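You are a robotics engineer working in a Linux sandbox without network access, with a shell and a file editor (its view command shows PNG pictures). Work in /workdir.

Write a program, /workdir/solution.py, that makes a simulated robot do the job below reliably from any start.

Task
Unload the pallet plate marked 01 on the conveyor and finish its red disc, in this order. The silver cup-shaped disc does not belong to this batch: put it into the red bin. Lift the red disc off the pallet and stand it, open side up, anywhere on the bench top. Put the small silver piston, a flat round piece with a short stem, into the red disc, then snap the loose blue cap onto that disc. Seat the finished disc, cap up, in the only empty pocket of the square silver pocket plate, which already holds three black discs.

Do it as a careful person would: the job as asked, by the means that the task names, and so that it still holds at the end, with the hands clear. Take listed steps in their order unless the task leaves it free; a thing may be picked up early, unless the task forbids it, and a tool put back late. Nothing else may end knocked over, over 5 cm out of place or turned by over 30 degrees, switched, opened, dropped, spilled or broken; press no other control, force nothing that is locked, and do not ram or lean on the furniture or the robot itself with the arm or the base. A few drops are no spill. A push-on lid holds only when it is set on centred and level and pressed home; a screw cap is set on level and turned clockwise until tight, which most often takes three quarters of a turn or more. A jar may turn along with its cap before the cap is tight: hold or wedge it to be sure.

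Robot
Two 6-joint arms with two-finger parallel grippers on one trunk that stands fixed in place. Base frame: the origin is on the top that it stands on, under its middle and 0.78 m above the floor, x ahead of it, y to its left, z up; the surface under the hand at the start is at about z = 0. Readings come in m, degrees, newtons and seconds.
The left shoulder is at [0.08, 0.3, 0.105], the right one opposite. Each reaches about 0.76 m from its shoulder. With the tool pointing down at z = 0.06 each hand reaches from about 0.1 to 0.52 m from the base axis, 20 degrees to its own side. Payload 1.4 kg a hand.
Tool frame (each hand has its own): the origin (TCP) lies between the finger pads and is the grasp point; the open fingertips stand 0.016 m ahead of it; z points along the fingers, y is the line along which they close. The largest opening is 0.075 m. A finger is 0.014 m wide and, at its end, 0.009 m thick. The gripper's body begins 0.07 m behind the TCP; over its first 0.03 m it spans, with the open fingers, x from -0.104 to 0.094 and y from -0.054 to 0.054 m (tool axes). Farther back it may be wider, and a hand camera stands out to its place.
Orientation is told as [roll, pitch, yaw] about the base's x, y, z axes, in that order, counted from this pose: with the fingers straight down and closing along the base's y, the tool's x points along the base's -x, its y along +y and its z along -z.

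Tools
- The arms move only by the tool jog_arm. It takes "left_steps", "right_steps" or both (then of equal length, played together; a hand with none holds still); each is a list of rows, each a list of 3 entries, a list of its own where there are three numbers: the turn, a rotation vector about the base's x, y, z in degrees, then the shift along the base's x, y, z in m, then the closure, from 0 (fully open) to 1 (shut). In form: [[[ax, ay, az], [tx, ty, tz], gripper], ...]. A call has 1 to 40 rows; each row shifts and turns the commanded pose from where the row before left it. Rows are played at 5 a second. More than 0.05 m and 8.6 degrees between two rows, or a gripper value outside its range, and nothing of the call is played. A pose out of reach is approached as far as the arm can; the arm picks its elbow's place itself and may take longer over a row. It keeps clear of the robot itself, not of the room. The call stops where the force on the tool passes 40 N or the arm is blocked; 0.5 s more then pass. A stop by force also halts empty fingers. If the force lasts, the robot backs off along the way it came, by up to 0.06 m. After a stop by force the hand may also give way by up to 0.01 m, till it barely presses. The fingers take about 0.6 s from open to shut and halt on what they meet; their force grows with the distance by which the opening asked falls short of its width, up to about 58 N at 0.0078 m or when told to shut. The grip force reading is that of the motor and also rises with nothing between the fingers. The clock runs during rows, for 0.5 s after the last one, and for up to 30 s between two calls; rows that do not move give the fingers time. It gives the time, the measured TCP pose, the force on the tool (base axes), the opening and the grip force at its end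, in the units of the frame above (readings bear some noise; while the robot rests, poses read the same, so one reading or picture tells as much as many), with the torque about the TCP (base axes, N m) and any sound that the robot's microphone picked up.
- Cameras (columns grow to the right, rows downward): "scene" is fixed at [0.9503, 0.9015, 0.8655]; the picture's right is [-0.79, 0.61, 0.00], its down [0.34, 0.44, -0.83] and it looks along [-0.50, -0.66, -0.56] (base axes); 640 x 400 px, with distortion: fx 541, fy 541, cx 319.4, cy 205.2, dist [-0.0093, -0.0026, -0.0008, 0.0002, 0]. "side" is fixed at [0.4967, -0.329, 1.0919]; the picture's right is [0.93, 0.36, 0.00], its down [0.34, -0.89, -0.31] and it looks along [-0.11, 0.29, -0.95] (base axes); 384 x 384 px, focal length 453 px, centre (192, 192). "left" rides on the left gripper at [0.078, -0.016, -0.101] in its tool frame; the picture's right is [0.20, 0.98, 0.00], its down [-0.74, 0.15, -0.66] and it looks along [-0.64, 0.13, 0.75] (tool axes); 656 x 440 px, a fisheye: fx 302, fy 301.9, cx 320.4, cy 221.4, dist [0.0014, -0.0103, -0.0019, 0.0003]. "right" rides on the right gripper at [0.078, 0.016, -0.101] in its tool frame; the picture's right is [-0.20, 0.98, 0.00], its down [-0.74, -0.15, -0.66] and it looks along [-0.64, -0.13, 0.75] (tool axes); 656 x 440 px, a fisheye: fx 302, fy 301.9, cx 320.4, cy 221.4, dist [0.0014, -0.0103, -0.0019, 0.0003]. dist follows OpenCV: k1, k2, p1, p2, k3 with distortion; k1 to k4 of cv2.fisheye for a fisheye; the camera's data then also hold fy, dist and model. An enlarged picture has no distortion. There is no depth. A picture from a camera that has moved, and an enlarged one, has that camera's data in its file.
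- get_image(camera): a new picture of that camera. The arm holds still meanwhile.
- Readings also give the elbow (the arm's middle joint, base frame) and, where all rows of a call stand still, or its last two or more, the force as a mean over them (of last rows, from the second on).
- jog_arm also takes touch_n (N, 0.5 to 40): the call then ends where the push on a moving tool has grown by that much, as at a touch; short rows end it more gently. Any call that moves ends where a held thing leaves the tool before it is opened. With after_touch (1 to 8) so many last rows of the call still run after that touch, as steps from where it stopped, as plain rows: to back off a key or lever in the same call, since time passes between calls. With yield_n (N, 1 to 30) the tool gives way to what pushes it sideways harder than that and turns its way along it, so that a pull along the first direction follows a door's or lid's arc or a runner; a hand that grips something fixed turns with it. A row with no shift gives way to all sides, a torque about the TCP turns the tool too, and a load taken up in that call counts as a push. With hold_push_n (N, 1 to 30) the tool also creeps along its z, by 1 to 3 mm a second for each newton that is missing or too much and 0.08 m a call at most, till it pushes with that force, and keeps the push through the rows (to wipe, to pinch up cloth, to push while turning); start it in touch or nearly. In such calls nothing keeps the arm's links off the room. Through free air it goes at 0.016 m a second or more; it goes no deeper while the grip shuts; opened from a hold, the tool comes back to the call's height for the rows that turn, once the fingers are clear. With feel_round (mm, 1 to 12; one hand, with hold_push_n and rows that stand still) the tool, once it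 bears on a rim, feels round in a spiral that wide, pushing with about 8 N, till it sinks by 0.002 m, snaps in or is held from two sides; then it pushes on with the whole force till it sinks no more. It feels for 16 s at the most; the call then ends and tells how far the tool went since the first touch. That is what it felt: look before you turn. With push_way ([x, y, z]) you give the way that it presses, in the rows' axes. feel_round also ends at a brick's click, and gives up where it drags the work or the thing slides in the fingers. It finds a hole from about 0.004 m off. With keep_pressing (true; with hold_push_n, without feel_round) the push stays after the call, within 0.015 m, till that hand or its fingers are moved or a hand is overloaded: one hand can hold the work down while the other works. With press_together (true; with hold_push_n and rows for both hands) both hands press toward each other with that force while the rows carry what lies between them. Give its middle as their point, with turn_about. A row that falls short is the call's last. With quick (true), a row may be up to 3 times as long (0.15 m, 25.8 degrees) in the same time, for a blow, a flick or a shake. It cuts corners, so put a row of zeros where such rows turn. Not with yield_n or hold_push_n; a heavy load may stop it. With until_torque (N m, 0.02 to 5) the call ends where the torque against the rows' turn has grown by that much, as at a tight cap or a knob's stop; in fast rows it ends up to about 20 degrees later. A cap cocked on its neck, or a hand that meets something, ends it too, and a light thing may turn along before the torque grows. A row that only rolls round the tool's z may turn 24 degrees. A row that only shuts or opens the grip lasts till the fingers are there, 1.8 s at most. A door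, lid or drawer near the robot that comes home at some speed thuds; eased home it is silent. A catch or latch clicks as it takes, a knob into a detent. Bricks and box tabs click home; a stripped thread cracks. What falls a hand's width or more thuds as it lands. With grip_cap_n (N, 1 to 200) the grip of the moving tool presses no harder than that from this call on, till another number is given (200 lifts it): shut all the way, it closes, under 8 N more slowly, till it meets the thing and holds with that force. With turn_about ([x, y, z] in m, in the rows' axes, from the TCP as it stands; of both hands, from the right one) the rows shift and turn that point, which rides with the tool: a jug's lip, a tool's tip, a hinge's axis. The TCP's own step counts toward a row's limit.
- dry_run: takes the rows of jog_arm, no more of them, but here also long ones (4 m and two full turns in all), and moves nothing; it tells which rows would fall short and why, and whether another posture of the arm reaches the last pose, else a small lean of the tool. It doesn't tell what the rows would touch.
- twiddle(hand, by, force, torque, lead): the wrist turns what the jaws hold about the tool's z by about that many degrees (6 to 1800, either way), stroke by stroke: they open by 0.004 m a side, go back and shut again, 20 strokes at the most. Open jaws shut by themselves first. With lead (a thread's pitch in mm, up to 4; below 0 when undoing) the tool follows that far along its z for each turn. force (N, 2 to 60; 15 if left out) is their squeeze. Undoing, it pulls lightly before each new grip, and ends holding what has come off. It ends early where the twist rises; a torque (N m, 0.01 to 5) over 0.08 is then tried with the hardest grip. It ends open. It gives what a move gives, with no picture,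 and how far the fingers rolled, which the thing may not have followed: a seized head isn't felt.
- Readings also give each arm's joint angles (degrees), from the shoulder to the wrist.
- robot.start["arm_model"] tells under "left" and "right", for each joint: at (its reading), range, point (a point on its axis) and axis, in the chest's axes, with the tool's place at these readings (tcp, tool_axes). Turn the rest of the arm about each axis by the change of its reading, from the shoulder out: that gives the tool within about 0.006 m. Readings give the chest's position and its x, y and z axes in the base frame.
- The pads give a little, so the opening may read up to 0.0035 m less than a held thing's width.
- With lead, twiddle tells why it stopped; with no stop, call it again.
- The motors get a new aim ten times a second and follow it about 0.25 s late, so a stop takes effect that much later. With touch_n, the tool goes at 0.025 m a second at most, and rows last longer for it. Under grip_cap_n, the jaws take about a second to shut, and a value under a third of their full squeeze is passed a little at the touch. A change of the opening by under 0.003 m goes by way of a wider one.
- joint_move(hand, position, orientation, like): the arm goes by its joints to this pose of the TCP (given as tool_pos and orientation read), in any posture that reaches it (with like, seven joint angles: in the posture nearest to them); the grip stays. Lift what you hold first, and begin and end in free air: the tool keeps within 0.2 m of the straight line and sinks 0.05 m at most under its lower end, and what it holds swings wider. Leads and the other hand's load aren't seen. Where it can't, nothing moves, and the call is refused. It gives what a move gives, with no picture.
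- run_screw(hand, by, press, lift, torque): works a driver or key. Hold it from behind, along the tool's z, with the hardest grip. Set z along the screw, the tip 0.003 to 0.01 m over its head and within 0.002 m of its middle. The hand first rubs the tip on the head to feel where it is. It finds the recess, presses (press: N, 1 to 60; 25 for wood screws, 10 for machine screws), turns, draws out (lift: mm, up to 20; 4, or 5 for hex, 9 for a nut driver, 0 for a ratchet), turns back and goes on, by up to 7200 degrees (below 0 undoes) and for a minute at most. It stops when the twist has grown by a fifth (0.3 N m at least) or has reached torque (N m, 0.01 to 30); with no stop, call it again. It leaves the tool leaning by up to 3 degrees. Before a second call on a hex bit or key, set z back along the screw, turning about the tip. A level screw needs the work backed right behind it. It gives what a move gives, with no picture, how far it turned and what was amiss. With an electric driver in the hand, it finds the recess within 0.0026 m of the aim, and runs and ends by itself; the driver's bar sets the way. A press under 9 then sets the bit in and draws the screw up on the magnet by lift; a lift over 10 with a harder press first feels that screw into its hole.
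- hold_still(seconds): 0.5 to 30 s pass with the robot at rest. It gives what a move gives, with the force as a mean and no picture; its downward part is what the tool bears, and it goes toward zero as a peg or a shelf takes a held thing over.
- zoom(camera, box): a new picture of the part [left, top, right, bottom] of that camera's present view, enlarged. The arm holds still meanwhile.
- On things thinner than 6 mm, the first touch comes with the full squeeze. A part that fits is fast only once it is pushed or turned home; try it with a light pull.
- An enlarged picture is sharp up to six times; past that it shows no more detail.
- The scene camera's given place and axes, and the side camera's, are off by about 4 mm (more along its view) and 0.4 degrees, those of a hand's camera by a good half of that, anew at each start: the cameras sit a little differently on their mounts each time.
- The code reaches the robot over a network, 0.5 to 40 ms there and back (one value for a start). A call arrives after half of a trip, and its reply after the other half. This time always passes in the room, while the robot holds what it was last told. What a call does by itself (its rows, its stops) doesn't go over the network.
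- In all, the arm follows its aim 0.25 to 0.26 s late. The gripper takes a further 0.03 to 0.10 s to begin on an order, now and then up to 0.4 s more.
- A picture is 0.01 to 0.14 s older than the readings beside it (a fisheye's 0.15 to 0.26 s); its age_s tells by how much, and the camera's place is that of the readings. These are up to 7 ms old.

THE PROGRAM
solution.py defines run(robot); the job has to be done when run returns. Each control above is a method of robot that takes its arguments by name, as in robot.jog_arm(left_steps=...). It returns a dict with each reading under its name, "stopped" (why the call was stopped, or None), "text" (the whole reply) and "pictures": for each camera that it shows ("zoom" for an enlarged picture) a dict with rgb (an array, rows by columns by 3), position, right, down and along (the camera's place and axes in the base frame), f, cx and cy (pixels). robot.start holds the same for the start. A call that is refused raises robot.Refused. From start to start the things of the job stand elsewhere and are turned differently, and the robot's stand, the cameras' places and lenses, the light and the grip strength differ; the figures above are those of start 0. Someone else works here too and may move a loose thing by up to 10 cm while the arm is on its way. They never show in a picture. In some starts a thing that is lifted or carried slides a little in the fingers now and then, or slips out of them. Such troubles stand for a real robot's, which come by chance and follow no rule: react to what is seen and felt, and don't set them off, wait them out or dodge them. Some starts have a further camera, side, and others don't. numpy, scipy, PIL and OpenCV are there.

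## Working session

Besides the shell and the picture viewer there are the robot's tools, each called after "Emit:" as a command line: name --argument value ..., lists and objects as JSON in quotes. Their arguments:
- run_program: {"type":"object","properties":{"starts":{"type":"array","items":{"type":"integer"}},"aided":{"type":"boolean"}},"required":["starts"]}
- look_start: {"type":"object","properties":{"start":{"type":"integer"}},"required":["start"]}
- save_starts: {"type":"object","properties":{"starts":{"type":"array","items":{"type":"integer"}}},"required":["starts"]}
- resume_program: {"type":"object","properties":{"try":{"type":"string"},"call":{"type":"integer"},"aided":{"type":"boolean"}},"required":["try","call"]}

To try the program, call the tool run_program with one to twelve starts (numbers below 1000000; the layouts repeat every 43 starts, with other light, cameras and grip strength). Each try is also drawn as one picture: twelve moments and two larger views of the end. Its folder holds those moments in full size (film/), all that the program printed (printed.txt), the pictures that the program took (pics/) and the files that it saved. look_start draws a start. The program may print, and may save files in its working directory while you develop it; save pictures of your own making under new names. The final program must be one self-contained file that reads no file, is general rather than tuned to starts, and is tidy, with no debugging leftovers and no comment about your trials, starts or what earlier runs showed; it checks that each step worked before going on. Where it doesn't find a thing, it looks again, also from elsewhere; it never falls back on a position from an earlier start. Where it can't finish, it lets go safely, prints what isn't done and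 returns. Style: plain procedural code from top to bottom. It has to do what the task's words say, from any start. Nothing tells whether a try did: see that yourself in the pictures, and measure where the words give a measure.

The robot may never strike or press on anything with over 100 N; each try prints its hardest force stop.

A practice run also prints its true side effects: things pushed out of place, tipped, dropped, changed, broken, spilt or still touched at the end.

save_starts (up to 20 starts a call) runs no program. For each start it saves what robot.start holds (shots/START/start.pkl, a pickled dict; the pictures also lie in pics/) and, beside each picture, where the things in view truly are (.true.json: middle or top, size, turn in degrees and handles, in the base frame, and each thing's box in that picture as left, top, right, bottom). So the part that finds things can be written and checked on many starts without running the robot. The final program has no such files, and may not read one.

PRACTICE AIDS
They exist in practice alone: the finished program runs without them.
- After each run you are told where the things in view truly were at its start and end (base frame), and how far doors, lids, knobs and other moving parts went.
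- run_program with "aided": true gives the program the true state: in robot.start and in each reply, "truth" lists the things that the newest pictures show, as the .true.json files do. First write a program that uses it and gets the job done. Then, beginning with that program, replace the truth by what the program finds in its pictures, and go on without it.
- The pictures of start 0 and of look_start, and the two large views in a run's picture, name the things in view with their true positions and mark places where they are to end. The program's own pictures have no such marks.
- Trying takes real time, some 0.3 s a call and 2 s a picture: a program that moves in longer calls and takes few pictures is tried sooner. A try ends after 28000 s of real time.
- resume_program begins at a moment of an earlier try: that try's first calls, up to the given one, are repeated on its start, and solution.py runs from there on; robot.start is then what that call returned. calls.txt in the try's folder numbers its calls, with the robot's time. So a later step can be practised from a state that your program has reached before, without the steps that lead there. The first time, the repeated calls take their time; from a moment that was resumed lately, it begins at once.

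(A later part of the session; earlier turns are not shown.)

```bash
cd /workdir && cut -c1-230 runs/063_start155/out.txt | head -190
```

```text
2 confirm left red disc on the pallet None []
2 confirm left bin None []
2    among 0.071
2    among 0.122
2 confirm left pocket None []
2 confirm left cap None [(-0.15, [402.0, 18.0, 58.0])]
3    fit l cap 1.0 [419.7, 6.2, 47.2] ax [-3.5, 2.5] d [17.9, -11.8, -10.5] err [7, -35, 20] 0
3 confirm left piston None [(0.76, [298.0, 91.0, 0.0]), (0.61, [246.0, -174.0, 0.0]), (0.52, [28.0, -222.0, 0.0])]
4    fit l piston 0.92 [290.7, 95.1, 10.2] ax [-3.1, -0.2] d [-6.9, 4.5, 10.2] err [13, -26, 10] 0
4      -> [280.1, 100.0, 0.7] offset [0.0, 0.7, 0.0, 0.8, 0.5, -0.9, 0.1]
5 confirm right red disc on the pallet None []
5 confirm right bin None [(0.9, [459.0, -239.0, 0.0])]
5 confirm right pocket None []
5 confirm right cap None []
7 confirm left red disc on the pallet None [(0.92, [564.0, 30.0, 145.0])]
8    fit l red disc on the pallet 0.955 [554.9, 37.7, 147.8] ax [-1.8, -1.2] d [-9.3, 7.4, 2.9] err [-9, -23, -1] 0
8      -> [546.2, 33.2, 148.7] offset [0.0, 0.4, 0.0, 0.3, 2.3, -2.2, 0.3]
8    among 0.299
8 confirm left pocket None [(0.51, [315.0, 46.0, 8.0])]
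9    fit l pocket 0.495 [302.2, 68.5, 30.9] ax [5.8, 1.7] d [-12.6, 22.8, 22.9] err [-45, 28, 23] None
9 confirm left cap None [(0.31, [382.0, 36.0, 34.0])]
10    fit l cap 0.974 [390.8, 26.7, 26.5] ax [-0.1, -0.2] d [9.1, -9.1, -7.8] err [-22, -14, 0] 0
11    among 0.531
11 confirm right pocket None [(0.62, [350.0, 26.0, 8.0])]
12    fit r pocket 1.0 [352.4, 33.7, 3.2] ax [-1.9, 2.3] d [2.7, 7.5, -4.8] err [5, -7, -5] None
12    empty [-0.05, -0.0, 0.01]
12      -> [350.3, 30.9, 6.2] offset [0.0, 0.0, 0.0, 0.0, 0.0, 0.0, 0.0]
12 confirm right cap None [(0.75, [264.0, -157.0, -12.0]), (0.32, [405.0, 23.0, 34.0])]
13    fit r cap 0.974 [260.9, -159.8, -1.0] ax [-0.8, 1.8] d [-3.5, -2.5, 11.3] err [11, -8, -1] 0
13      -> [256.5, -149.4, 0.2] offset [0.0, 0.0, 0.0, 0.0, -0.1, -1.7, 0.2]
13 ===== discard_silver_disc
15 plan left 40 [0] 0.261 0.111 
17 confirm left red disc on the pallet [546.2, 33.2, 148.7] [(0.92, [557.0, 45.0, 152.0])]
18    fit l red disc on the pallet 0.966 [558.8, 45.7, 150.8] ax [-1.4, -1.1] d [1.9, 0.6, -0.7] err [-5, -15, 2] 0
18      -> [555.7, 45.2, 149.1] offset [0.0, 0.5, 0.0, 0.2, 2.7, -2.3, 1.8]
19 plan left 40 [0] 0.261 0.111 
19 confirm left silver disc on the pallet None [(0.52, [548.0, -81.0, 149.0]), (0.34, [656.0, -35.0, 149.0]), (0.3, [684.0, 41.0, 149.0])]
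20    fit l silver disc on the pallet 0.91 [546.2, -77.8, 150.8] ax [-0.4, -0.2] d [-1.6, 2.7, 1.7] err [-18, -13, 2] 0
20      -> [545.6, -77.7, 149.6] offset [0.0, 0.5, 0.0, 0.3, 2.8, -2.4, 1.9]
22 plan right 35 [0] 0.227 0.107 
24 confirm right red disc on the pallet [555.7, 45.2, 149.1] [(0.83, [567.0, 66.0, 155.0])]
25    fit r red disc on the pallet 0.977 [569.6, 69.4, 153.7] ax [-1.4, 0.8] d [3.0, 3.3, -1.5] err [6, 8, 5] 0
25      -> [568.5, 70.2, 149.6] offset [0.0, 0.4, 0.0, -0.0, 0.3, -1.9, 1.2]
25 confirm right silver disc on the pallet [545.6, -77.7, 149.6] [(0.47, [567.0, -58.0, 150.0])]
26    fit r silver disc on the pallet 0.59 [566.6, -56.7, 150.7] ax [1.4, -0.0] d [0.1, 1.1, 1.1] err [3, 8, 2] 0
27    fit r silver disc on the pallet 0.761 [565.9, -57.2, 151.0] ax [-0.8, 0.2] d [20.3, 20.6, 1.4] err [2, 8, 2] 0
27      -> [565.6, -57.0, 149.4] offset [0.0, 0.6, 0.0, -0.0, 0.3, -1.9, 1.3]
28 plan right 40 [0] 0.262 0.112 
30    fit r silver disc on the pallet 0.843 [562.1, -54.7, 149.1] ax [-0.1, 0.4] d [-3.5, 2.3, -0.3] err [-2, 10, 0] 0
30      -> [562.1, -54.5, 149.0] offset [0.0, 0.6, 0.0, -0.0, 0.3, -1.9, 1.3]
34 gripped silver disc 0.039 [16.4, -0.0, 26.8]
36       # heard: thud | stopped in row 6 (right hand): the held thing left the tool; the commanded pose is now the measured one
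36 LOST silver disc 0.012
38 confirm right red disc on the pallet [568.5, 70.2, 149.6] [(0.94, [565.0, 68.0, 152.0])]
39    fit r red disc on the pallet 0.977 [568.3, 71.2, 148.4] ax [-0.3, 0.4] d [3.3, 3.6, -3.4] err [4, 10, -1] 0
39      -> [568.0, 72.0, 148.9] offset [0.0, 0.6, 0.0, -0.0, 0.3, -2.1, 1.6]
39 confirm right silver disc on the pallet [562.1, -54.5, 149.0] []
40    fit r silver disc on the pallet 0.478 [553.4, -60.1, 133.9] ax [2.7, -1.1] d [-8.7, -5.6, -15.1] err [-11, -121, -15] 0
40 ===== discard_silver_disc
41 plan right 15 [-15] 0.142 0.142 
43 confirm right bin [459.0, -239.4, 0.0] [(0.92, [467.0, -220.0, 0.0])]
44 plan right 15 [-30] 0.526 0.526 
44    filled 0.0
46 confirm left silver disc None [(0.67, [220.0, -153.0, 0.0]), (0.64, [537.0, -12.0, 0.0]), (0.6, [502.0, 8.0, 0.0])]
47    fit l silver disc 0.58 [224.0, -167.4, -16.6] ax [0.7, 0.1] d [4.0, -14.0, -16.6] err [-123, -142, -25] 0
49    fit l silver disc 0.652 [527.1, -8.1, -5.4] ax [1.6, 0.1] d [-10.2, 3.7, -5.4] err [-13, -28, -5] 180
49    silver [-0.23, -0.01, 0.0]
49      -> [531.5, -7.1, -1.6] offset [0.0, 0.7, 0.0, -0.0, 2.6, -1.9, 2.1]
52 plan right 30 [-30] 7.428 7.338 
55 confirm right silver disc [531.5, -7.1, -1.6] [(0.75, [554.0, 32.0, 0.0])]
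56    fit r silver disc 0.797 [542.2, 30.1, -0.5] ax [0.7, 0.2] d [-11.5, -1.4, -0.5] err [2, 10, 0] 180
56    silver [-0.29, -0.0, 0.0]
56      -> [542.5, 29.9, -0.1] offset [0.0, 0.5, 0.0, -0.0, 0.3, -2.0, 1.6]
57 plan right 40 [30] 8.79 8.64 
58       # stopped in row 9 (right hand): the force on the tool passed its limit at 40 N (the readings are from after the stop); the commanded pose is now the measured one
59 ===== discard_silver_disc
60 plan right 40 [45] 10.296 10.146 
62       # stopped in row 3 (right hand): the force on the tool passed its limit at 50 N (the readings are from after the stop); the commanded pose is now the measured one
63 confirm right silver disc [542.5, 29.9, -0.1] [(0.62, [553.0, 44.0, 0.0])]
64    fit r silver disc 0.2 [557.3, 61.7, -3.7] ax [0.1, 1.8] d [4.0, 17.6, -3.7] err [17, 42, -4] 180
65    fit r tipped silver disc 0.74 [535.7, 32.0, -2.7] ax [0.5, 2.0] d [-17.6, -12.0, -2.7] err [-4, 12, -3] 180
65    silver [-0.13, -0.0, -0.0]
65    face True 2.065
65    fit r silver disc 0.74 [535.7, 32.0, -2.7] ax [0.5, 2.0] d [-0.0, 0.0, 0.0] err [-4, 12, -3] 180
65    silver [-0.15, -0.0, -0.0]
65      -> [535.4, 35.4, -0.3] offset [0.0, 0.4, 0.0, -0.0, 0.2, -2.6, 1.1]
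66 plan right 40 [45] 9.944 9.794 
68       # stopped in row 2 (right hand): the force on the tool passed its limit at 50 N (the readings are from after the stop); the commanded pose is now the measured one
69       # stopped in row 3 (right hand): the force on the tool changed by as much as was asked; the commanded pose now lies on the row's line, as far along as the tool got
70    fit r silver disc 0.738 [534.9, 34.6, 0.6] ax [0.3, 1.2] d [-0.5, -0.8, 0.9] err [-5, 15, 1] 180
70    silver [-0.26, -0.0, -0.0]
70      -> [535.1, 35.2, 0.2] offset [0.0, 0.5, 0.0, -0.0, 0.2, -2.6, 1.0]
71       # stopped in row 3 (right hand): the force on the tool changed by as much as was asked; the commanded pose now lies on the row's line, as far along as the tool got
72       # stopped in row 3 (right hand): the force on the tool changed by as much as was asked; the commanded pose now lies on the row's line, as far along as the tool got
72 BUMP silver disc
73       # right hand out of reach, approached as far as the arm can: row 5 (row 5: joint 4 at its end (1 is at the shoulder); short by 0.006 m and 0.0 degrees)
74 ===== discard_silver_disc
75       # right hand would fall short: row 4, 5 (row 4: the arm can't take that pose from this posture; short by 0.014 m and 19.0 degrees; no clear posture reaches the last pose from here; it does with the tool turned by [8.0, -8
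75 plan right 35 [-30] 10.254 10.134 BLOCKED
76 plan right 55 [30] 11.041 10.801 
77       # stopped in row 6 (right hand): the force on the tool passed its limit at 45 N (the readings are from after the stop); the commanded pose is now the measured one
80 confirm left silver disc None [(0.66, [226.0, -161.0, 0.0]), (0.64, [545.0, -15.0, 0.0]), (0.56, [511.0, 8.0, 0.0])]
81    fit l silver disc 0.572 [230.7, -168.0, -15.4] ax [0.3, 0.2] d [4.3, -6.8, -15.4] err [-116, -143, -23] 0
83    fit l silver disc 0.652 [540.2, -10.0, -6.6] ax [0.4, 0.5] d [-5.0, 4.8, -6.6] err [0, -30, -7] 180
83    silver [-0.25, -0.01, 0.0]
83      -> [543.5, -10.0, -2.6] offset [0.0, 0.7, 0.0, -0.2, 2.5, -1.6, 2.2]
86 plan right 30 [-15] 8.751 8.661 
89 confirm right silver disc [543.5, -10.0, -2.6] [(0.68, [553.0, 36.0, 0.0])]
90    fit r silver disc 0.862 [543.2, 32.8, -2.1] ax [0.4, 0.4] d [-9.5, -3.7, -2.1] err [3, 13, -2] 180
90    silver [-0.11, -0.01, 0.0]
90      -> [544.8, 33.0, -0.4] offset [0.0, 0.4, 0.0, -0.1, 0.1, -2.5, 1.2]
91       # right hand would fall short: row 3, 4, 5 (row 3: the arm is stretched; short by 0.011 m and 14.0 degrees; no clear posture reaches the last pose from here; it does with the tool turned by [9.0, -8.0, -8.0] degrees about
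91 plan right 40 [45] 11.816 11.666 BLOCKED
92 plan right 35 [0] 12.153 12.033 
93       # stopped in row 4 (right hand): the force on the tool passed its limit at 46 N (the readings are from after the stop); the commanded pose is now the measured one
94 ===== discard_silver_disc
95 plan right 50 [15] 13.764 13.554 
96       # stopped in row 17 (right hand): the force on the tool passed its limit at 40 N (the readings are from after the stop); the commanded pose is now the measured one
99 confirm left silver disc None [(0.72, [561.0, -18.0, 0.0]), (0.67, [230.0, -165.0, 0.0]), (0.57, [266.0, 114.0, 0.0])]
100    fit l silver disc 0.667 [543.0, -11.4, -2.7] ax [-0.0, 0.7] d [-18.0, 6.7, -2.7] err [3, -31, -3] 180
100    silver [-0.22, -0.01, 0.01]
100      -> [544.2, -11.2, -1.1] offset [0.0, 0.6, 0.0, -0.3, 2.5, -1.5, 2.2]
103 plan right 30 [-15] 9.129 9.039 
106 confirm right silver disc [544.2, -11.2, -1.1] [(0.69, [560.0, 38.0, 0.0])]
107    fit r silver disc 0.877 [544.9, 31.9, -0.5] ax [0.2, 0.4] d [-14.8, -6.4, -0.5] err [5, 12, 0] 180
107    silver [-0.1, -0.01, 0.0]
107      -> [545.2, 32.2, -0.1] offset [0.0, 0.4, 0.0, -0.1, 0.0, -2.5, 1.2]
108 plan right 35 [-30] 14.378 14.258 
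109       # stopped in row 5 (right hand): the force on the tool passed its limit at 45 N (the readings are from after the stop); the commanded pose is now the measured one
110 ===== discard_silver_disc
111 plan right 35 [30] 14.865 14.745 
112       # stopped in row 21 (right hand): the force on the tool passed its limit at 42 N (the readings are from after the stop); the commanded pose is now the measured one
115 confirm left silver disc None [(0.7, [566.0, -20.0, 0.0]), (0.68, [231.0, -168.0, 0.0]), (0.56, [263.0, 114.0, 0.0])]
116    fit l silver disc 0.268 [551.8, -14.5, -5.3] ax [1.0, 0.2] d [-14.2, 5.6, -5.3] err [12, -35, -5] 180
118    fit l silver disc 0.37 [248.7, -215.2, -44.1] ax [-3.6, 3.8] d [17.3, -46.8, -44.1] err [-98, -190, -52] 0
120 confirm right silver disc None []
122 confirm left silver disc None [(0.64, [413.0, -53.0, 0.0]), (0.59, [552.0, -10.0, 0.0]), (0.58, [518.0, 17.0, 0.0])]
123    fit l silver disc 0.391 [441.2, -81.3, -36.6] ax [-2.5, -3.5] d [28.4, -28.2, -36.6] err [28, -57, -45] 0
125    fit l silver disc 0.275 [631.7, -62.9, -51.2] ax [7.4, -12.5] d [79.5, -52.8, -51.2] err [92, -83, -51] 180
126    fit l tipped silver disc 0.703 [528.9, 5.8, 1.8] ax [0.8, -1.0] d [-23.3, 15.9, 1.8] err [-11, -14, 2] 180
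126    silver [-0.22, -0.01, 0.0]
126    face True 1.327
126    fit l silver disc 0.616 [527.4, 6.7, 2.7] ax [1.0, -0.9] d [-1.4, 1.0, 0.9] err [-13, -13, 3] 180
126    silver [-0.23, -0.01, 0.0]
126      -> [527.6, 8.2, 1.1] offset [0.0, 0.6, 0.0, -0.1, 2.4, -1.3, 2.3]
129 plan right 45 [15] 7.615 7.435 
131 confirm right silver disc [527.6, 8.2, 1.1] [(0.77, [564.0, 63.0, 0.0])]
132    fit r silver disc 0.283 [551.5, 50.7, -2.7] ax [0.7, 1.9] d [-12.9, -12.4, -2.7] err [11, 31, -3] 180
133    fit r tipped silver disc 0.862 [538.6, 37.1, 4.4] ax [0.5, 0.1] d [-25.7, -26.0, 4.4] err [-1, 17, 4] 180
133    silver [-0.02, -0.0, 0.0]
133    face True 0.473
133    fit r silver disc 0.862 [538.6, 37.1, 4.4] ax [0.5, 0.1] d [-0.0, -0.0, 0.0] err [-1, 17, 4] 180
133    silver [-0.01, -0.0, 0.0]
133      -> [535.9, 34.8, 0.8] offset [0.0, 0.3, 0.0, 0.3, 0.2, -2.4, 1.3]
134 plan right 40 [-45] 13.348 13.198 
136       # stopped in row 3 (right hand): the force on the tool changed by as much as was asked; the commanded pose now lies on the row's line, as far along as the tool got
137    fit r silver disc 0.703 [537.6, 30.6, 2.6] ax [1.0, -1.0] d [1.7, -4.2, 1.8] err [-2, 11, 3] 180
137    silver [-0.15, -0.01, 0.0]
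137      -> [537.5, 31.1, 0.4] offset [0.0, 0.6, 0.0, 0.3, 0.2, -2.5, 1.2]
138       # stopped in row 2 (right hand): the force on the tool changed by as much as was asked; the commanded pose now lies on the row's line, as far along as the tool got
139       # stopped in row 2 (right hand): the force on the tool changed by as much as was asked; the commanded pose now lies on the row's line, as far along as the tool got
139 BUMP silver disc
140       # right hand out of reach, approached as far as the arm can: row 5 (row 5: the arm can't take that pose from this posture; short by 0.008 m and 0.0 degrees)
142 real 472.445 cpu 144.453
```

```bash
cd /workdir && cat src/p4_plan.py
```

```text
# ---------------------------------------------------------------- planning

def hand_points(width):
    """Points on the outside of a hand that is open this wide, in its tool frame; those of the fingers come first."""
    half = width / MM / 2
    points = [(x, side * (half + y), z) for z, front, thick in FINGER_CUTS for side in (1, -1)
              for x, y in ((7, thick), (7, 0), ((front + 7) / 2, thick), (front, 4))]
    points += [(x, side * (max(wide, half + 31) if wide > 50 else wide), z) for x, z, wide in BODY_CUTS for side in (-1, 0, 1)]
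    return MM * np.array(points)


def room_map(job, cleared=()):
    """For each cell of the bench, its distance from what is not known to be bare; cleared lists (place, radius) to leave out."""
    bare = np.zeros(CELLS.shape[:2], bool)
    for view in job.views:
        pixels, slant = project(view, CELLS), apart(CELLS, view.eye) / view.eye[2]
        bare[(look_up(view.usable, pixels) > 0) & (slant < 1)] = False
        bare |= (look_up(view.bare, pixels) > 0) & (slant < 2.2)
    for place, radius in cleared:
        bare |= apart(CELLS, place) < radius
    return CELL * (ndimage.distance_transform_edt(bare) - ndimage.distance_transform_edt(~bare))


def room_at(room, points):
    return look_up(room, (points - CELLS[0, 0])[..., 1::-1] / CELL)


def box_distance(points, low, high):
    """Least distance of these points from a box; below 0 where one lies in it."""
    beyond = np.maximum(low - points, points - high)
    return (np.linalg.norm(beyond.clip(0), axis=1) + beyond.max(1).clip(None, 0)).min()


def headroom(job, points):
    """Least distance of these points from the conveyor, the pallet, the arms' columns and the mast."""
    distances = [apart(points, STILL).min() - 0.05]
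    distances += [np.maximum(apart(points, arm_base(job, hand)) - 0.04, points[:, 2] - 0.15).min() for hand in HANDS]
    if job.pallet:
        distances += [box_distance((points - job.pallet.origin) @ job.pallet.axes, *box) for box in CONVEYOR_BOXES]
    return min(distances)


def foot_room(job, hand, pos, axes, width):
    """Least distance of a hand from the arms' feet as the robot, which keeps clear of them, reckons it."""
    pos, axes = as_read(job, hand, pos, axes)
    points = pos + hand_points(width) @ axes.T
    return min(box_distance(points - arm_base(job, who), *ARM_FOOT_BOX) for who in HANDS)


def tcp_over(foot, axes, tips):
    """The TCP that puts the grip point on the upright through foot, the lowest fingertip corner so high over it."""
    lowest = 0.016 * axes[2, 2] - 0.007 * abs(axes[2, 0])
    return foot - axes @ GRIP_POINT * FLAT + (tips - lowest) * UP


def facing(axes):
    """The level direction in which a hand faces."""
    return unit(np.cross(axes[:, 1], UP))


def tilt_of(axes):
    return np.degrees(np.arcsin(axes[:, 2] @ facing(axes)))


def hover_over(foot, axes):
    """Where a hand waits, and from where its camera sees the place well, before it goes in."""
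    if foot[2] > HOVER:
        return tcp_over(foot, axes, 0.045) - 0.06 * facing(axes)
    back = 0.002 * max(0, tilt_of(axes) - 25)
    return tcp_over(foot, axes, 0) * FLAT - back * facing(axes) + HOVER * UP


def risk(job, room, hand, foot, axes, grip):
    """How near a hand that holds a thing at foot, or its line of sight, comes to anything else: 0 well clear, 1 at a touch."""
    def nearness(distance):
        return max(0, 1 - distance / 0.015) ** 2

    def clearance(points, clutter):
        return np.maximum(room_at(room, points), points[:, 2] - clutter).min()

    outside = hand_points(grip.opening) @ axes.T
    pos, hover = tcp_over(foot, axes, grip.tips), hover_over(foot, axes)
    if foot[2] > HOVER:
        return nearness(headroom(job, hover + outside))
    points = pos + outside
    sight_line = np.linspace(foot, pos + 0.03 * UP + axes @ (job.mount["left"][0] * [1, 0, 1]), 12)[2:8]
    # Only the fingers' flat backs may pass close by the control box and its buttons.
    ahead = foot * FLAT + 0.04 * UP + [0.042 * heading(bearing(facing(axes)) + turn) for turn in range(-75, 76, 30)]
    return (nearness(clearance(points, LOW_CLUTTER)) + 0.1 * nearness(clearance(points, TALL_CLUTTER))
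            + nearness(points[8 * len(FINGER_CUTS):, 2].min()) + nearness(foot_room(job, hand, pos, axes, grip.opening))
            + nearness(headroom(job, np.vstack([points, points + 0.02 * UP, points + 0.04 * UP, hover + outside, ahead])))
            + min(1, nearness(clearance(sight_line, LOW_CLUTTER / 2))) / 2 + min(2, nearness(headroom(job, sight_line))))


def reachable(job, hand, foot, axes, grip):
    return all(inverse(job, hand, pos, axes)[1] > 2 for pos in (tcp_over(foot, axes, grip.tips + 0.02), hover_over(foot, axes)))


def stances(job, room, hand, foot, tilt, grip, seating=False):
    """The ways in which a hand can face a place, as (cost, axes); to seat a part, it must also tip it and draw it back."""
    straight, reach, options = bearing(foot - arm_base(job, hand)), apart(foot, arm_base(job, hand)), []
    for twist in range(-105, 106, 15):
        level, tipped = (tool_axes(straight + twist, tilt + more) for more in (0, grip.tipping * seating))
        poses = [(foot - back * facing(level), axes) for back in (0, grip.draw) for axes in (level, tipped)]
        if all(reachable(job, hand, place, axes, grip) for place, axes in (poses if seating else poses[:1])):
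            awkward = 0.003 * abs(twist) + max(0.2 * reach, 8 * (0.19 - reach))
            options.append((risk(job, room, hand, foot, tipped, grip) + awkward, tipped))
    return options


def shun(job, hand, foot, axes, cost=1):
    """Note a stance that has failed, so that it and those like it cost more from now on."""
    job.shunned.append((hand, foot, axes, cost))


def cheapest(job, hand, foot, options):
    """The best of these stances, as (cost, axes), given those that have failed at this place before."""
    failed = [(axes, more) for who, place, axes, more in job.shunned if who == hand and apart(place, foot) < 0.02]
    return min(((cost + sum(more * np.exp(-(np.linalg.norm(axes - other) / 0.4) ** 2) for other, more in failed), axes)
                for cost, axes in options), key=lambda option: option[0])


def within_reach(job, hand, foot, axes, grip, down=True):
    """Ask the robot whether the hand gets over a place, and down to it, without meeting a joint's end or the robot itself."""
    make_way(job, hand)
    hover, pos = (hover_over(foot, axes), axes), tcp_over(foot, axes, grip.tips)
    # The robot reckons with the fingers as they stand, which matters beside an arm's foot.
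    if not job.held and abs(opening(job, hand) - grip.opening) > 0.003 and foot_room(job, hand, pos, axes, FULL_OPENING) < 0.015:
        squeeze(job, hand, grip.opening)
    rows = route_rows(job, hand, *hover, 0.12) + swing_rows(job, hand, pos, axes, 0.12, hover) * down
    steps = [[np.degrees(turn).tolist(), by.tolist(), 0.0] for turn, by in rows]
    return "fall short" not in job.robot.dry_run(**{hand + "_steps": steps})["text"]


def choose(job, stops, grip, tilts, looked):
    """The safest hand, and its axes at each (foot, radius) of its stops, to take a thing at the first and seat it at the next.

    A hand that has not just looked at the thing will see it a little elsewhere, so it need only get over it.
    """
    room = room_map(job, sum(stops.values(), []))
    feet = {hand: [foot for foot, _ in some] for hand, some in stops.items()}
    table = {(hand, tilt): [stances(job, room, hand, foot, tilt, grip, bool(i or job.held)) for i, foot in enumerate(feet[hand])]
             for hand in feet for tilt in tilts}
    for _ in range(25):
        plans = []
        for (hand, tilt), options in table.items():
            if all(options):
                costs, axes = zip(*(cheapest(job, hand, foot, some) for foot, some in zip(feet[hand], options)))
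                cost = sum(costs) + 0.006 * abs(tilt - 15)
                plans.append(SimpleNamespace(hand=hand, tilt=tilt, axes=axes, risk=costs[0], cost=cost))
        if not plans:
            return None
        plan = min(plans, key=lambda plan: plan.cost - 0.15 * (plan.hand == (looked or job.busy)))
        blocked = [(foot, axes) for foot, axes, down in zip(feet[plan.hand], plan.axes, (plan.hand == looked, True))
                   if not within_reach(job, plan.hand, foot, axes, grip, down)]
        say('plan', plan.hand, plan.tilt, [round(bearing(facing(a)) - bearing(f - arm_base(job, plan.hand))) for a, f in zip(plan.axes, feet[plan.hand])], plan.cost, plan.risk, 'BLOCKED' if blocked else '')
        if not blocked:
            return plan
        for foot, axes in blocked:
            shun(job, plan.hand, foot, axes, 3)
    return None


def choose_turn(job, name):
    """How to take a tipped disc so that tilting the hand, from plan.tilt to plan.end, turns it toward upright.

    Where it lies too awkwardly for that, the two are equal, and it is only moved to a better place.
    """
    foot, axis = job.places[name], job.tipped[name]
    lying, room, plans = abs(axis[2]) < 0.5, room_map(job, [(foot, CLEARED[name])]), []
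    for hand in HANDS:
        straight = bearing(foot - arm_base(job, hand))
        for yaw in (bearing(axis), bearing(-axis)) if lying else straight + np.arange(-90, 91, 30):
            for tilt in range(-25, 46, 10):
                axes, way = tool_axes(yaw, tilt), np.sign(axis @ heading(yaw) if lying else 10 - tilt)
                end = np.clip(tilt + 90 * way, -25, 45)
                end = end if abs(end - tilt) >= (50 if lying else 70) else tilt
                if reachable(job, hand, foot, axes, DISC_GRIP):
                    awkward = 0.3 * (1 - heading(yaw) @ heading(straight)) + 2 * strain(job, hand, foot)
                    cost = risk(job, room, hand, foot, axes, DISC_GRIP) + awkward
                    plans.append(SimpleNamespace(hand=hand, tilt=tilt, end=end, axes=[axes], risk=cost,
                                                 cost=cost - 0.01 * abs(end - tilt)))
    return next((plan for plan in sorted(plans, key=lambda plan: plan.cost)[:6]
                 if within_reach(job, plan.hand, foot, plan.axes[0], DISC_GRIP)), None)


def strain(job, hand, place):
    """How far a place is outside the ring in which a hand works well with its fingers nearly upright."""
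    distance = apart(place, arm_base(job, hand))
    return np.maximum(distance - 0.4, 0.24 - distance).clip(0)


def work_spot(job, hand, tilt, partners):
    """A free place on the bench from which one hand also gets to each of partners, and how this hand faces it."""
    room = room_map(job)
    spots = CELLS[(np.abs(CELLS[..., 0] - 0.3) < 0.14) & (np.abs(CELLS[..., 1]) < 0.45)][::7]
    costs = 15 * (0.08 - room_at(room, spots)).clip(0) + 0.7 * apart(spots, [0.28, 0, 0])
    for name in partners:
        if name in job.places:
            costs += 4 * np.min([strain(job, who, spots) + strain(job, who, job.places[name]) for who in HANDS], 0)
    for who, place, _, more in job.shunned:
        costs += more * (who == hand) * (apart(spots, place) < 0.04)
    options = []
    for _ in range(16):
        spot, cost = spots[costs.argmin()], costs.min()
        costs[apart(spots, spot) < 0.03] = np.inf
        if room_at(room, spot) > 0.04:
            options += [(cost + more, spot, axes) for more, axes in stances(job, room, hand, spot, tilt, DISC_GRIP)]
    return next(((spot, axes) for _, spot, axes in sorted(options, key=lambda option: option[0])[:30]
                 if within_reach(job, hand, spot, axes, DISC_GRIP)), (None, None))
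```

```bash
cd /workdir && sed -n 38,70p src/p5_find.py; echo ...; sed -n 97,400p src/p5_find.py
```

```text
def propped(job, view, name, sighting):
    """Whether a disc has come down on something low, as only a hand that has seen the bench's level can tell."""
    return (name in ("silver disc", "red disc", "finished disc") and job.calibrations[view.hand] > 1
            and sighting.fit > 0.78 and lean(sighting.axis) < 20 and OFF_BENCH < sighting.foot[2] < 0.03)


def plausible(job, view, name, sighting):
    """Whether a fit is good, upright, at the right height, and not that of a thing with a like outline."""
    shape, sight_line = SHAPES[name], sighting.foot - view.eye
    height = view.eye[2] + sight_line @ sighting.axis - shape.level
    upright = lean(sighting.axis) < (9 if job.calibrations[view.hand] else 13)
    standing = upright and abs(height) < 0.009 + 0.035 * np.linalg.norm(sight_line)
    if sighting.fit < LEAST_FIT.get(name, 0.72) or not (standing or propped(job, view, name, sighting)):
        return False
    if name == "cap":
        return abs(height) < 0.015
    if name == "pocket":
        return shows_empty(view, sighting.foot)
    if name == "seated disc":
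        low, high = (redness(view, sighting.foot, [20], [level], range(150, 211, 10)) for level in (1.5, 14))
        say('   seated', low, high, height * 1e3, lean(sighting.axis))
        return lean(sighting.axis) < 4.5 and (low < 0.6 * high or height < 0.003)
    if name == "red disc":
        return not shows_base(view, sighting.foot, sighting.axis, shape.height)
    if name == "silver disc":
        return shows_silver(view, sighting.foot + 0.012 * UP)
    if name == "silver disc on the pallet":
        return abs(apart(sighting.foot, job.places["red disc on the pallet"]) - SEAT_PITCH) < 0.01
    return True


...
    job.places[name] = middle * FLAT
    return job.places[name]


def confirm(job, view, name, near=None):
    """Measure what the wide view just taken seems to show, if so asked only near a place; tells whether it is the thing."""
    seen = [(score, place) for score, place in places(job, view, name)
            if all(what != name or apart(place, where) > 0.05 for what, where in job.given_up)]
    if near is not None:
        seen = sorted(((score - 2 * apart(place, near), place) for score, place in seen if apart(place, near) < 0.16),
                      key=lambda entry: -entry[0])
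    elif name == "pocket":
        seen = [(score, place) for score, place in seen if among_black_discs(view, place)]
    say('confirm', view.hand, name, near, [(round(float(s), 2), (1e3 * p).round().tolist()) for s, p in seen])
    if name == "bin":
        job.places.update((name, place) for _, place in seen[:1])
        return bool(seen)
    for place, reach in [(place, 8) for _, place in seen[:2]] + [(near, 24)] * (near is not None):
        if measure(job, view.hand, name, place, reach, depth=0.12) is not None:
            return True
        if "tipped " + name in SHAPES and not job.held and measure_tipped(job, view.hand, name, place) is not None:
            return True
    return False


def search(job, names, least=0):
    """Sweep both hand cameras over the bench, at least so many times, until they have shown all these things."""
    for hand in HANDS:
        back_out(job, hand)
        set_opening(job, hand, 0)
    for name in names:
        job.places.pop(name, None)
    for count, (*bearings, tilt) in enumerate(SWEEPS, 1):
        play(job, {hand: route_rows(job, hand, *station(job, hand, yaw, tilt=tilt)) for hand, yaw in zip(HANDS, bearings)})
        for hand in HANDS:
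            view = wide_view(job, hand)
            for name in names:
                if name not in job.places:
                    confirm(job, view, name)
        if count >= least and all(name in job.places for name in names):
            return True
    return False


def give_up(job, name):
    """Forget a sighting that no hand gets at, and pass it over from now on: it may be of something else."""
    say('GIVE UP', name, job.places[name])
    job.given_up.append((name, job.places.pop(name)))
    job.tipped.pop(name, None)


def own_place(job, hand, name):
    """Where a thing is by this hand's reckoning, which may differ from the other's by some centimetres."""
    place = job.sighted.get(name, {}).get(hand, job.places[name])
    return place if hand != job.busy and apart(place, job.places[name]) < 0.05 else job.places[name]


def sight(job, hand, name, axes):
    """Hover over a thing's last place, take a fresh look round, and measure the thing; it is forgotten if it is not near."""
    guess = own_place(job, hand, name)
    del job.places[name]
    lookout, arm = (hover_over(guess, axes), axes), guess - arm_base(job, hand)
    if guess[2] > HOVER:
        lookout = station(job, hand, bearing(arm), min(0.44, apart(arm, STILL) - 0.1), 0.29, 43)
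    if not travel(job, hand, *lookout):
        shun(job, hand, guess, axes, 3)
        return False
    view = wide_view(job, hand)
    if name == "silver disc on the pallet":
        confirm(job, view, "red disc on the pallet", job.places["red disc on the pallet"])
    if not confirm(job, view, name, guess):
        shun(job, hand, guess, axes)
        return False
    job.sighted.setdefault(name, {})[hand] = job.places[name]
    return True


def find(job, name, grip, hands=HANDS, onward=(), tilts=ALL_TILTS):
    """Find and measure a thing, upright, with the hand that suits it best; returns that hand's plan, or None."""
    radius, looked = CLEARED.get(name, 0.03), None
    for _ in range(12):
        if name not in job.places and not search(job, [name]):
            return None
        if name in job.tipped:
            turn_over(job, name)
            if job.held:
                return None
            looked = None
            continue
        stops = {hand: [(own_place(job, hand, name), radius + 0.015 * (looked is None)), *onward] for hand in hands}
        plan = choose(job, stops, grip, tilts, looked)
        if not plan and apart(job.places[name], STILL) > WORK_RADIUS:
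            give_up(job, name)
        elif not plan or plan.hand == looked:
            return plan
        looked = plan.hand if plan and sight(job, plan.hand, name, plan.axes[0]) else None
    return None


def find_pallet(job):
    """Measure both discs on the pallet; they also tell where the pallet and the conveyor are in the way."""
    plan = find(job, "red disc on the pallet", DISC_GRIP)
    if not plan or not confirm(job, job.views[-1], "silver disc on the pallet"):
        return False
    red, silver = job.places["red disc on the pallet"], job.places["silver disc on the pallet"]
    # The conveyor runs across in front of the robot; two seats this close tell its skew only to a few degrees.
    skew = bearing(red - silver) % 180 - 90
    job.pallet = SimpleNamespace(origin=(red + silver) / 2 * FLAT, axes=rotation(UP * np.radians(skew - np.clip(skew, -4, 4))))
    return True
```

View /workdir/runs/063_start155/film.png

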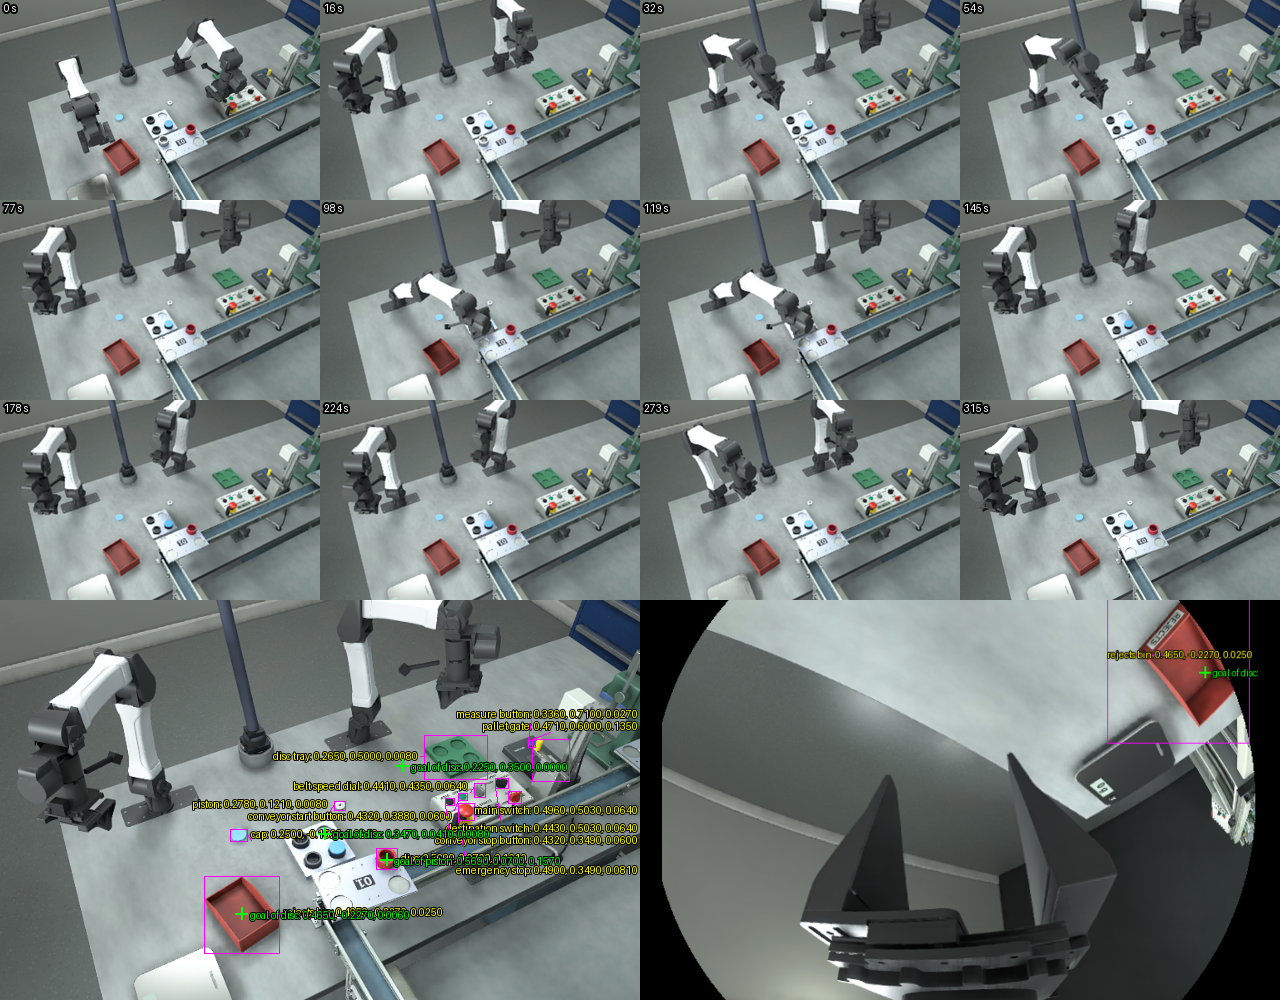

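```bash
cd /workdir && cat > tmp/risks.py <<'E'
import glob,re
rows=[]
for f in sorted(glob.glob('/workdir/runs/0[4-6]*/out.txt')):
    L=open(f).read().split('\n')
    for i,l in enumerate(L):
        m=re.match(r'(\d+) plan (\w+) (-?\d+) (\[.*\]) ([\d.]+) ([\d.]+) ?(BLOCKED)?',l)
        if m and not m.group(7) and float(m.group(5))>1.7:
            step=[x for x in L[:i] if '=====' in x][-1].split()[-1]
            nxt=[]
            for x in L[i+1:]:
                if ' plan ' in x or '=====' in x: break
                if 'passed its limit' in x: nxt.append('STOP')
                elif 'BUMP' in x: nxt.append('BUMP')
                elif 'gripped' in x: nxt.append('grip')
                elif 'in pocket' in x: nxt.append('inpocket')
            rows.append((float(m.group(6)),float(m.group(5)),f.split('/')[3],m.group(1),step,m.group(3),m.group(4),nxt))
for r in sorted(rows): print(*r)
E
python tmp/risks.py | grep -v 063_start155 | tail -120
```

```text
2.3 2.421 053_start211 89 insert_piston 5 [60, 0] []
2.447 2.687 049_start105 69 discard_silver_disc 55 [45] []
2.448 2.688 043_start218 99 insert_piston -25 [-105] ['grip']
2.5 2.74 043_start132 372 seat_disc 55 [-30] []
2.612 2.852 041_start3 482 seat_disc 55 [15] []
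2.723 2.813 053_start211 128 insert_piston 0 [60] []
2.745 2.872 041_start3 107 insert_piston 5 [-15, 0] []
2.84 3.05 041_start3 409 seat_disc 50 [15] []
2.96 3.094 041_start89 89 insert_piston 5 [-30, 0] []
2.96 3.094 043_start132 82 insert_piston 5 [-30, 0] []
2.968 3.118 050_start119 69 discard_silver_disc 40 [-60] ['BUMP']
3.011 3.145 041_start132 79 insert_piston 5 [-30, 0] []
3.016 3.15 043_start132 73 insert_piston 5 [-75, 0] []
3.017 3.151 044_start261 78 insert_piston 5 [-30, 0] []
3.021 3.261 041_start3 327 seat_disc 55 [30] []
3.115 3.242 041_start3 98 insert_piston 5 [-75, 0] []
3.128 3.262 041_start132 70 insert_piston 5 [-75, 0] []
3.147 3.357 050_start119 63 discard_silver_disc 50 [-45] []
3.162 3.297 043_start175 72 insert_piston 5 [-75, 0] []
3.167 3.301 041_start89 80 insert_piston 5 [-75, 0] []
3.243 3.378 041_start46 80 insert_piston 5 [-30, 0] []
3.321 3.455 044_start304 68 insert_piston 5 [-75, 0] []
3.335 3.457 054_start168 87 insert_piston 5 [60, 0] []
3.342 3.477 043_start218 89 insert_piston 5 [-30, 0] []
3.361 3.495 043_start175 81 insert_piston 5 [-30, 0] []
3.367 3.501 043_start218 80 insert_piston 5 [-75, 0] []
3.381 3.515 044_start304 77 insert_piston 5 [-30, 0] []
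3.383 3.518 044_start261 69 insert_piston 5 [-75, 0] []
3.391 3.631 043_start132 289 seat_disc 55 [30] []
3.418 3.539 053_start168 88 insert_piston 5 [60, 0] []
3.485 3.62 041_start46 71 insert_piston 5 [-75, 0] []
3.511 3.661 043_start132 337 seat_disc 40 [30] ['BUMP', 'inpocket']
3.528 3.768 043_start175 91 insert_piston -25 [-90] ['grip']
3.736 3.946 041_start132 120 insert_piston -20 [-75] []
3.88 4.12 044_start304 87 insert_piston -25 [-90] ['grip']
3.885 4.125 043_start132 368 seat_disc 55 [-30] []
3.927 4.077 050_start119 77 discard_silver_disc 40 [-60] []
3.946 4.081 041_start132 198 insert_piston 5 [-30, 0] []
3.979 4.129 041_start3 462 seat_disc 40 [-15] ['STOP', 'BUMP']
4.029 4.269 041_start3 413 seat_disc 55 [15] []
4.1 4.34 050_start119 95 discard_silver_disc 55 [-45] ['grip']
4.119 4.24 053_start211 105 insert_piston 5 [60, 0] []
4.136 4.316 050_start119 81 discard_silver_disc 45 [-60] ['BUMP']
4.272 4.512 053_start168 310 insert_piston 55 [60] ['grip']
4.273 4.423 053_start168 300 insert_piston -10 [0] []
4.283 4.433 053_start254 135 insert_piston -10 [-45] []
4.331 4.511 053_start168 181 insert_piston -15 [45] []
4.336 4.426 050_start119 91 discard_silver_disc 30 [0] []
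4.385 4.625 053_start125 135 insert_piston 55 [45] []
4.444 4.536 053_start254 95 insert_piston 10 [45, 0] []
4.474 4.714 054_start125 136 insert_piston 55 [45] []
4.487 4.609 053_start254 111 insert_piston 5 [45, 0] []
4.517 4.667 053_start254 125 insert_piston -10 [-45] []
4.607 4.787 053_start168 160 insert_piston -15 [60] []
4.688 4.868 041_start132 149 insert_piston -15 [-75] []
4.716 4.855 041_start132 105 insert_piston 5 [-105, 0] []
4.731 4.761 041_start132 224 insert_piston 20 [-30] []
4.813 4.843 041_start132 263 insert_piston 20 [-30] []
4.849 4.999 053_start168 203 insert_piston -10 [-45] []
4.894 5.134 041_start132 273 insert_piston -25 [-105] []
4.955 5.075 041_start132 214 insert_piston -5 [-30] []
4.97 5.18 041_start132 124 insert_piston -20 [-105] ['BUMP']
5.052 5.082 041_start132 253 insert_piston 20 [-30] []
5.111 5.246 041_start132 84 insert_piston 5 [-90, 0] []
5.153 5.333 041_start132 187 insert_piston 45 [0] ['BUMP']
5.216 5.396 041_start3 538 seat_disc 45 [15] ['inpocket']
5.274 5.408 041_start89 94 insert_piston 5 [-90, 0] []
5.298 5.448 053_start168 150 insert_piston -10 [60] []
5.37 5.631 051_start125 98 insert_piston 35 [0, 15] []
5.434 5.568 041_start132 114 insert_piston 5 [-30, 0] []
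5.616 5.75 043_start218 94 insert_piston 5 [-105, 0] []
5.67 5.804 043_start132 87 insert_piston 5 [-90, 0] []
5.69 5.93 053_start125 141 insert_piston 55 [60] ['BUMP']
5.691 5.825 044_start261 83 insert_piston 5 [-90, 0] []
5.752 5.992 041_start3 488 seat_disc 55 [30] []
5.761 5.911 053_start168 280 insert_piston -10 [-45] []
5.819 5.939 041_start132 243 insert_piston -5 [-45] []
5.854 5.988 044_start304 82 insert_piston 5 [-90, 0] []
5.856 5.976 041_start132 204 insert_piston -5 [-45] []
5.88 6.12 054_start125 142 insert_piston 55 [60] ['BUMP']
5.907 5.997 053_start125 190 insert_piston 0 [75] []
5.961 6.095 043_start175 86 insert_piston 5 [-90, 0] []
5.968 6.088 041_start132 158 insert_piston -5 [-45] []
5.971 6.098 041_start3 112 insert_piston 5 [-105, 0] []
6.001 6.211 051_start125 117 insert_piston 50 [15] ['BUMP']
6.064 6.199 041_start46 85 insert_piston 5 [-105, 0] []
6.106 6.226 041_start132 178 insert_piston -5 [-45] []
6.181 6.315 041_start132 134 insert_piston 5 [-60, 0] []
6.349 6.543 041_start132 143 insert_piston 35 [45, 0] []
6.365 6.529 041_start132 172 insert_piston 30 [30, 0] []
6.416 6.656 041_start132 162 insert_piston -25 [-105] ['BUMP']
6.432 6.575 053_start168 228 insert_piston 5 [75, 0] []
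6.563 6.698 041_start132 237 insert_piston 5 [-30, 0] []
6.682 6.892 041_start132 183 insert_piston 50 [15] []
6.808 7.018 041_start132 209 insert_piston 50 [30] []
6.811 6.991 041_start132 219 insert_piston 45 [30] []
6.815 7.025 051_start125 113 insert_piston 50 [15] []
6.852 7.062 041_start132 228 insert_piston 50 [30] ['BUMP']
6.965 7.055 053_start125 180 insert_piston 0 [75] []
6.972 7.152 041_start132 258 insert_piston 45 [30] []
6.973 7.153 041_start132 268 insert_piston 45 [30] []
6.975 7.155 041_start132 248 insert_piston 45 [30] []
7.034 7.155 053_start168 136 insert_piston 5 [-45, 0] []
7.131 7.252 053_start168 118 insert_piston 5 [-45, 0] []
7.163 7.357 041_start132 119 insert_piston 35 [60, 0] []
7.232 7.427 041_start132 177 insert_piston 35 [30, 0] []
7.398 7.592 041_start132 148 insert_piston 35 [75, 0] []
7.451 7.572 053_start125 166 insert_piston 5 [75, 0] []
7.574 7.768 041_start132 203 insert_piston 35 [45, 0] []
7.584 7.846 051_start125 108 insert_piston 35 [15, 15] []
7.911 8.031 053_start125 154 insert_piston 5 [-75, 0] []
7.992 8.112 051_start124 94 insert_piston 35 [30] []
8.236 8.431 041_start132 242 insert_piston 35 [30, 0] []
8.758 8.879 053_start168 268 insert_piston 5 [45, 0] []
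8.842 8.902 041_start132 278 insert_piston 25 [45] ['BUMP']
9.757 9.819 054_start125 232 insert_piston 15 [75, 0] []
9.825 9.946 053_start168 254 insert_piston 5 [-45, 0] []
10.459 10.699 051_start125 191 insert_piston 55 [60] []
13.339 13.525 054_start125 182 insert_piston 25 [30, 0] []
15.329 15.451 054_start125 208 insert_piston 5 [-30, 0] []
```

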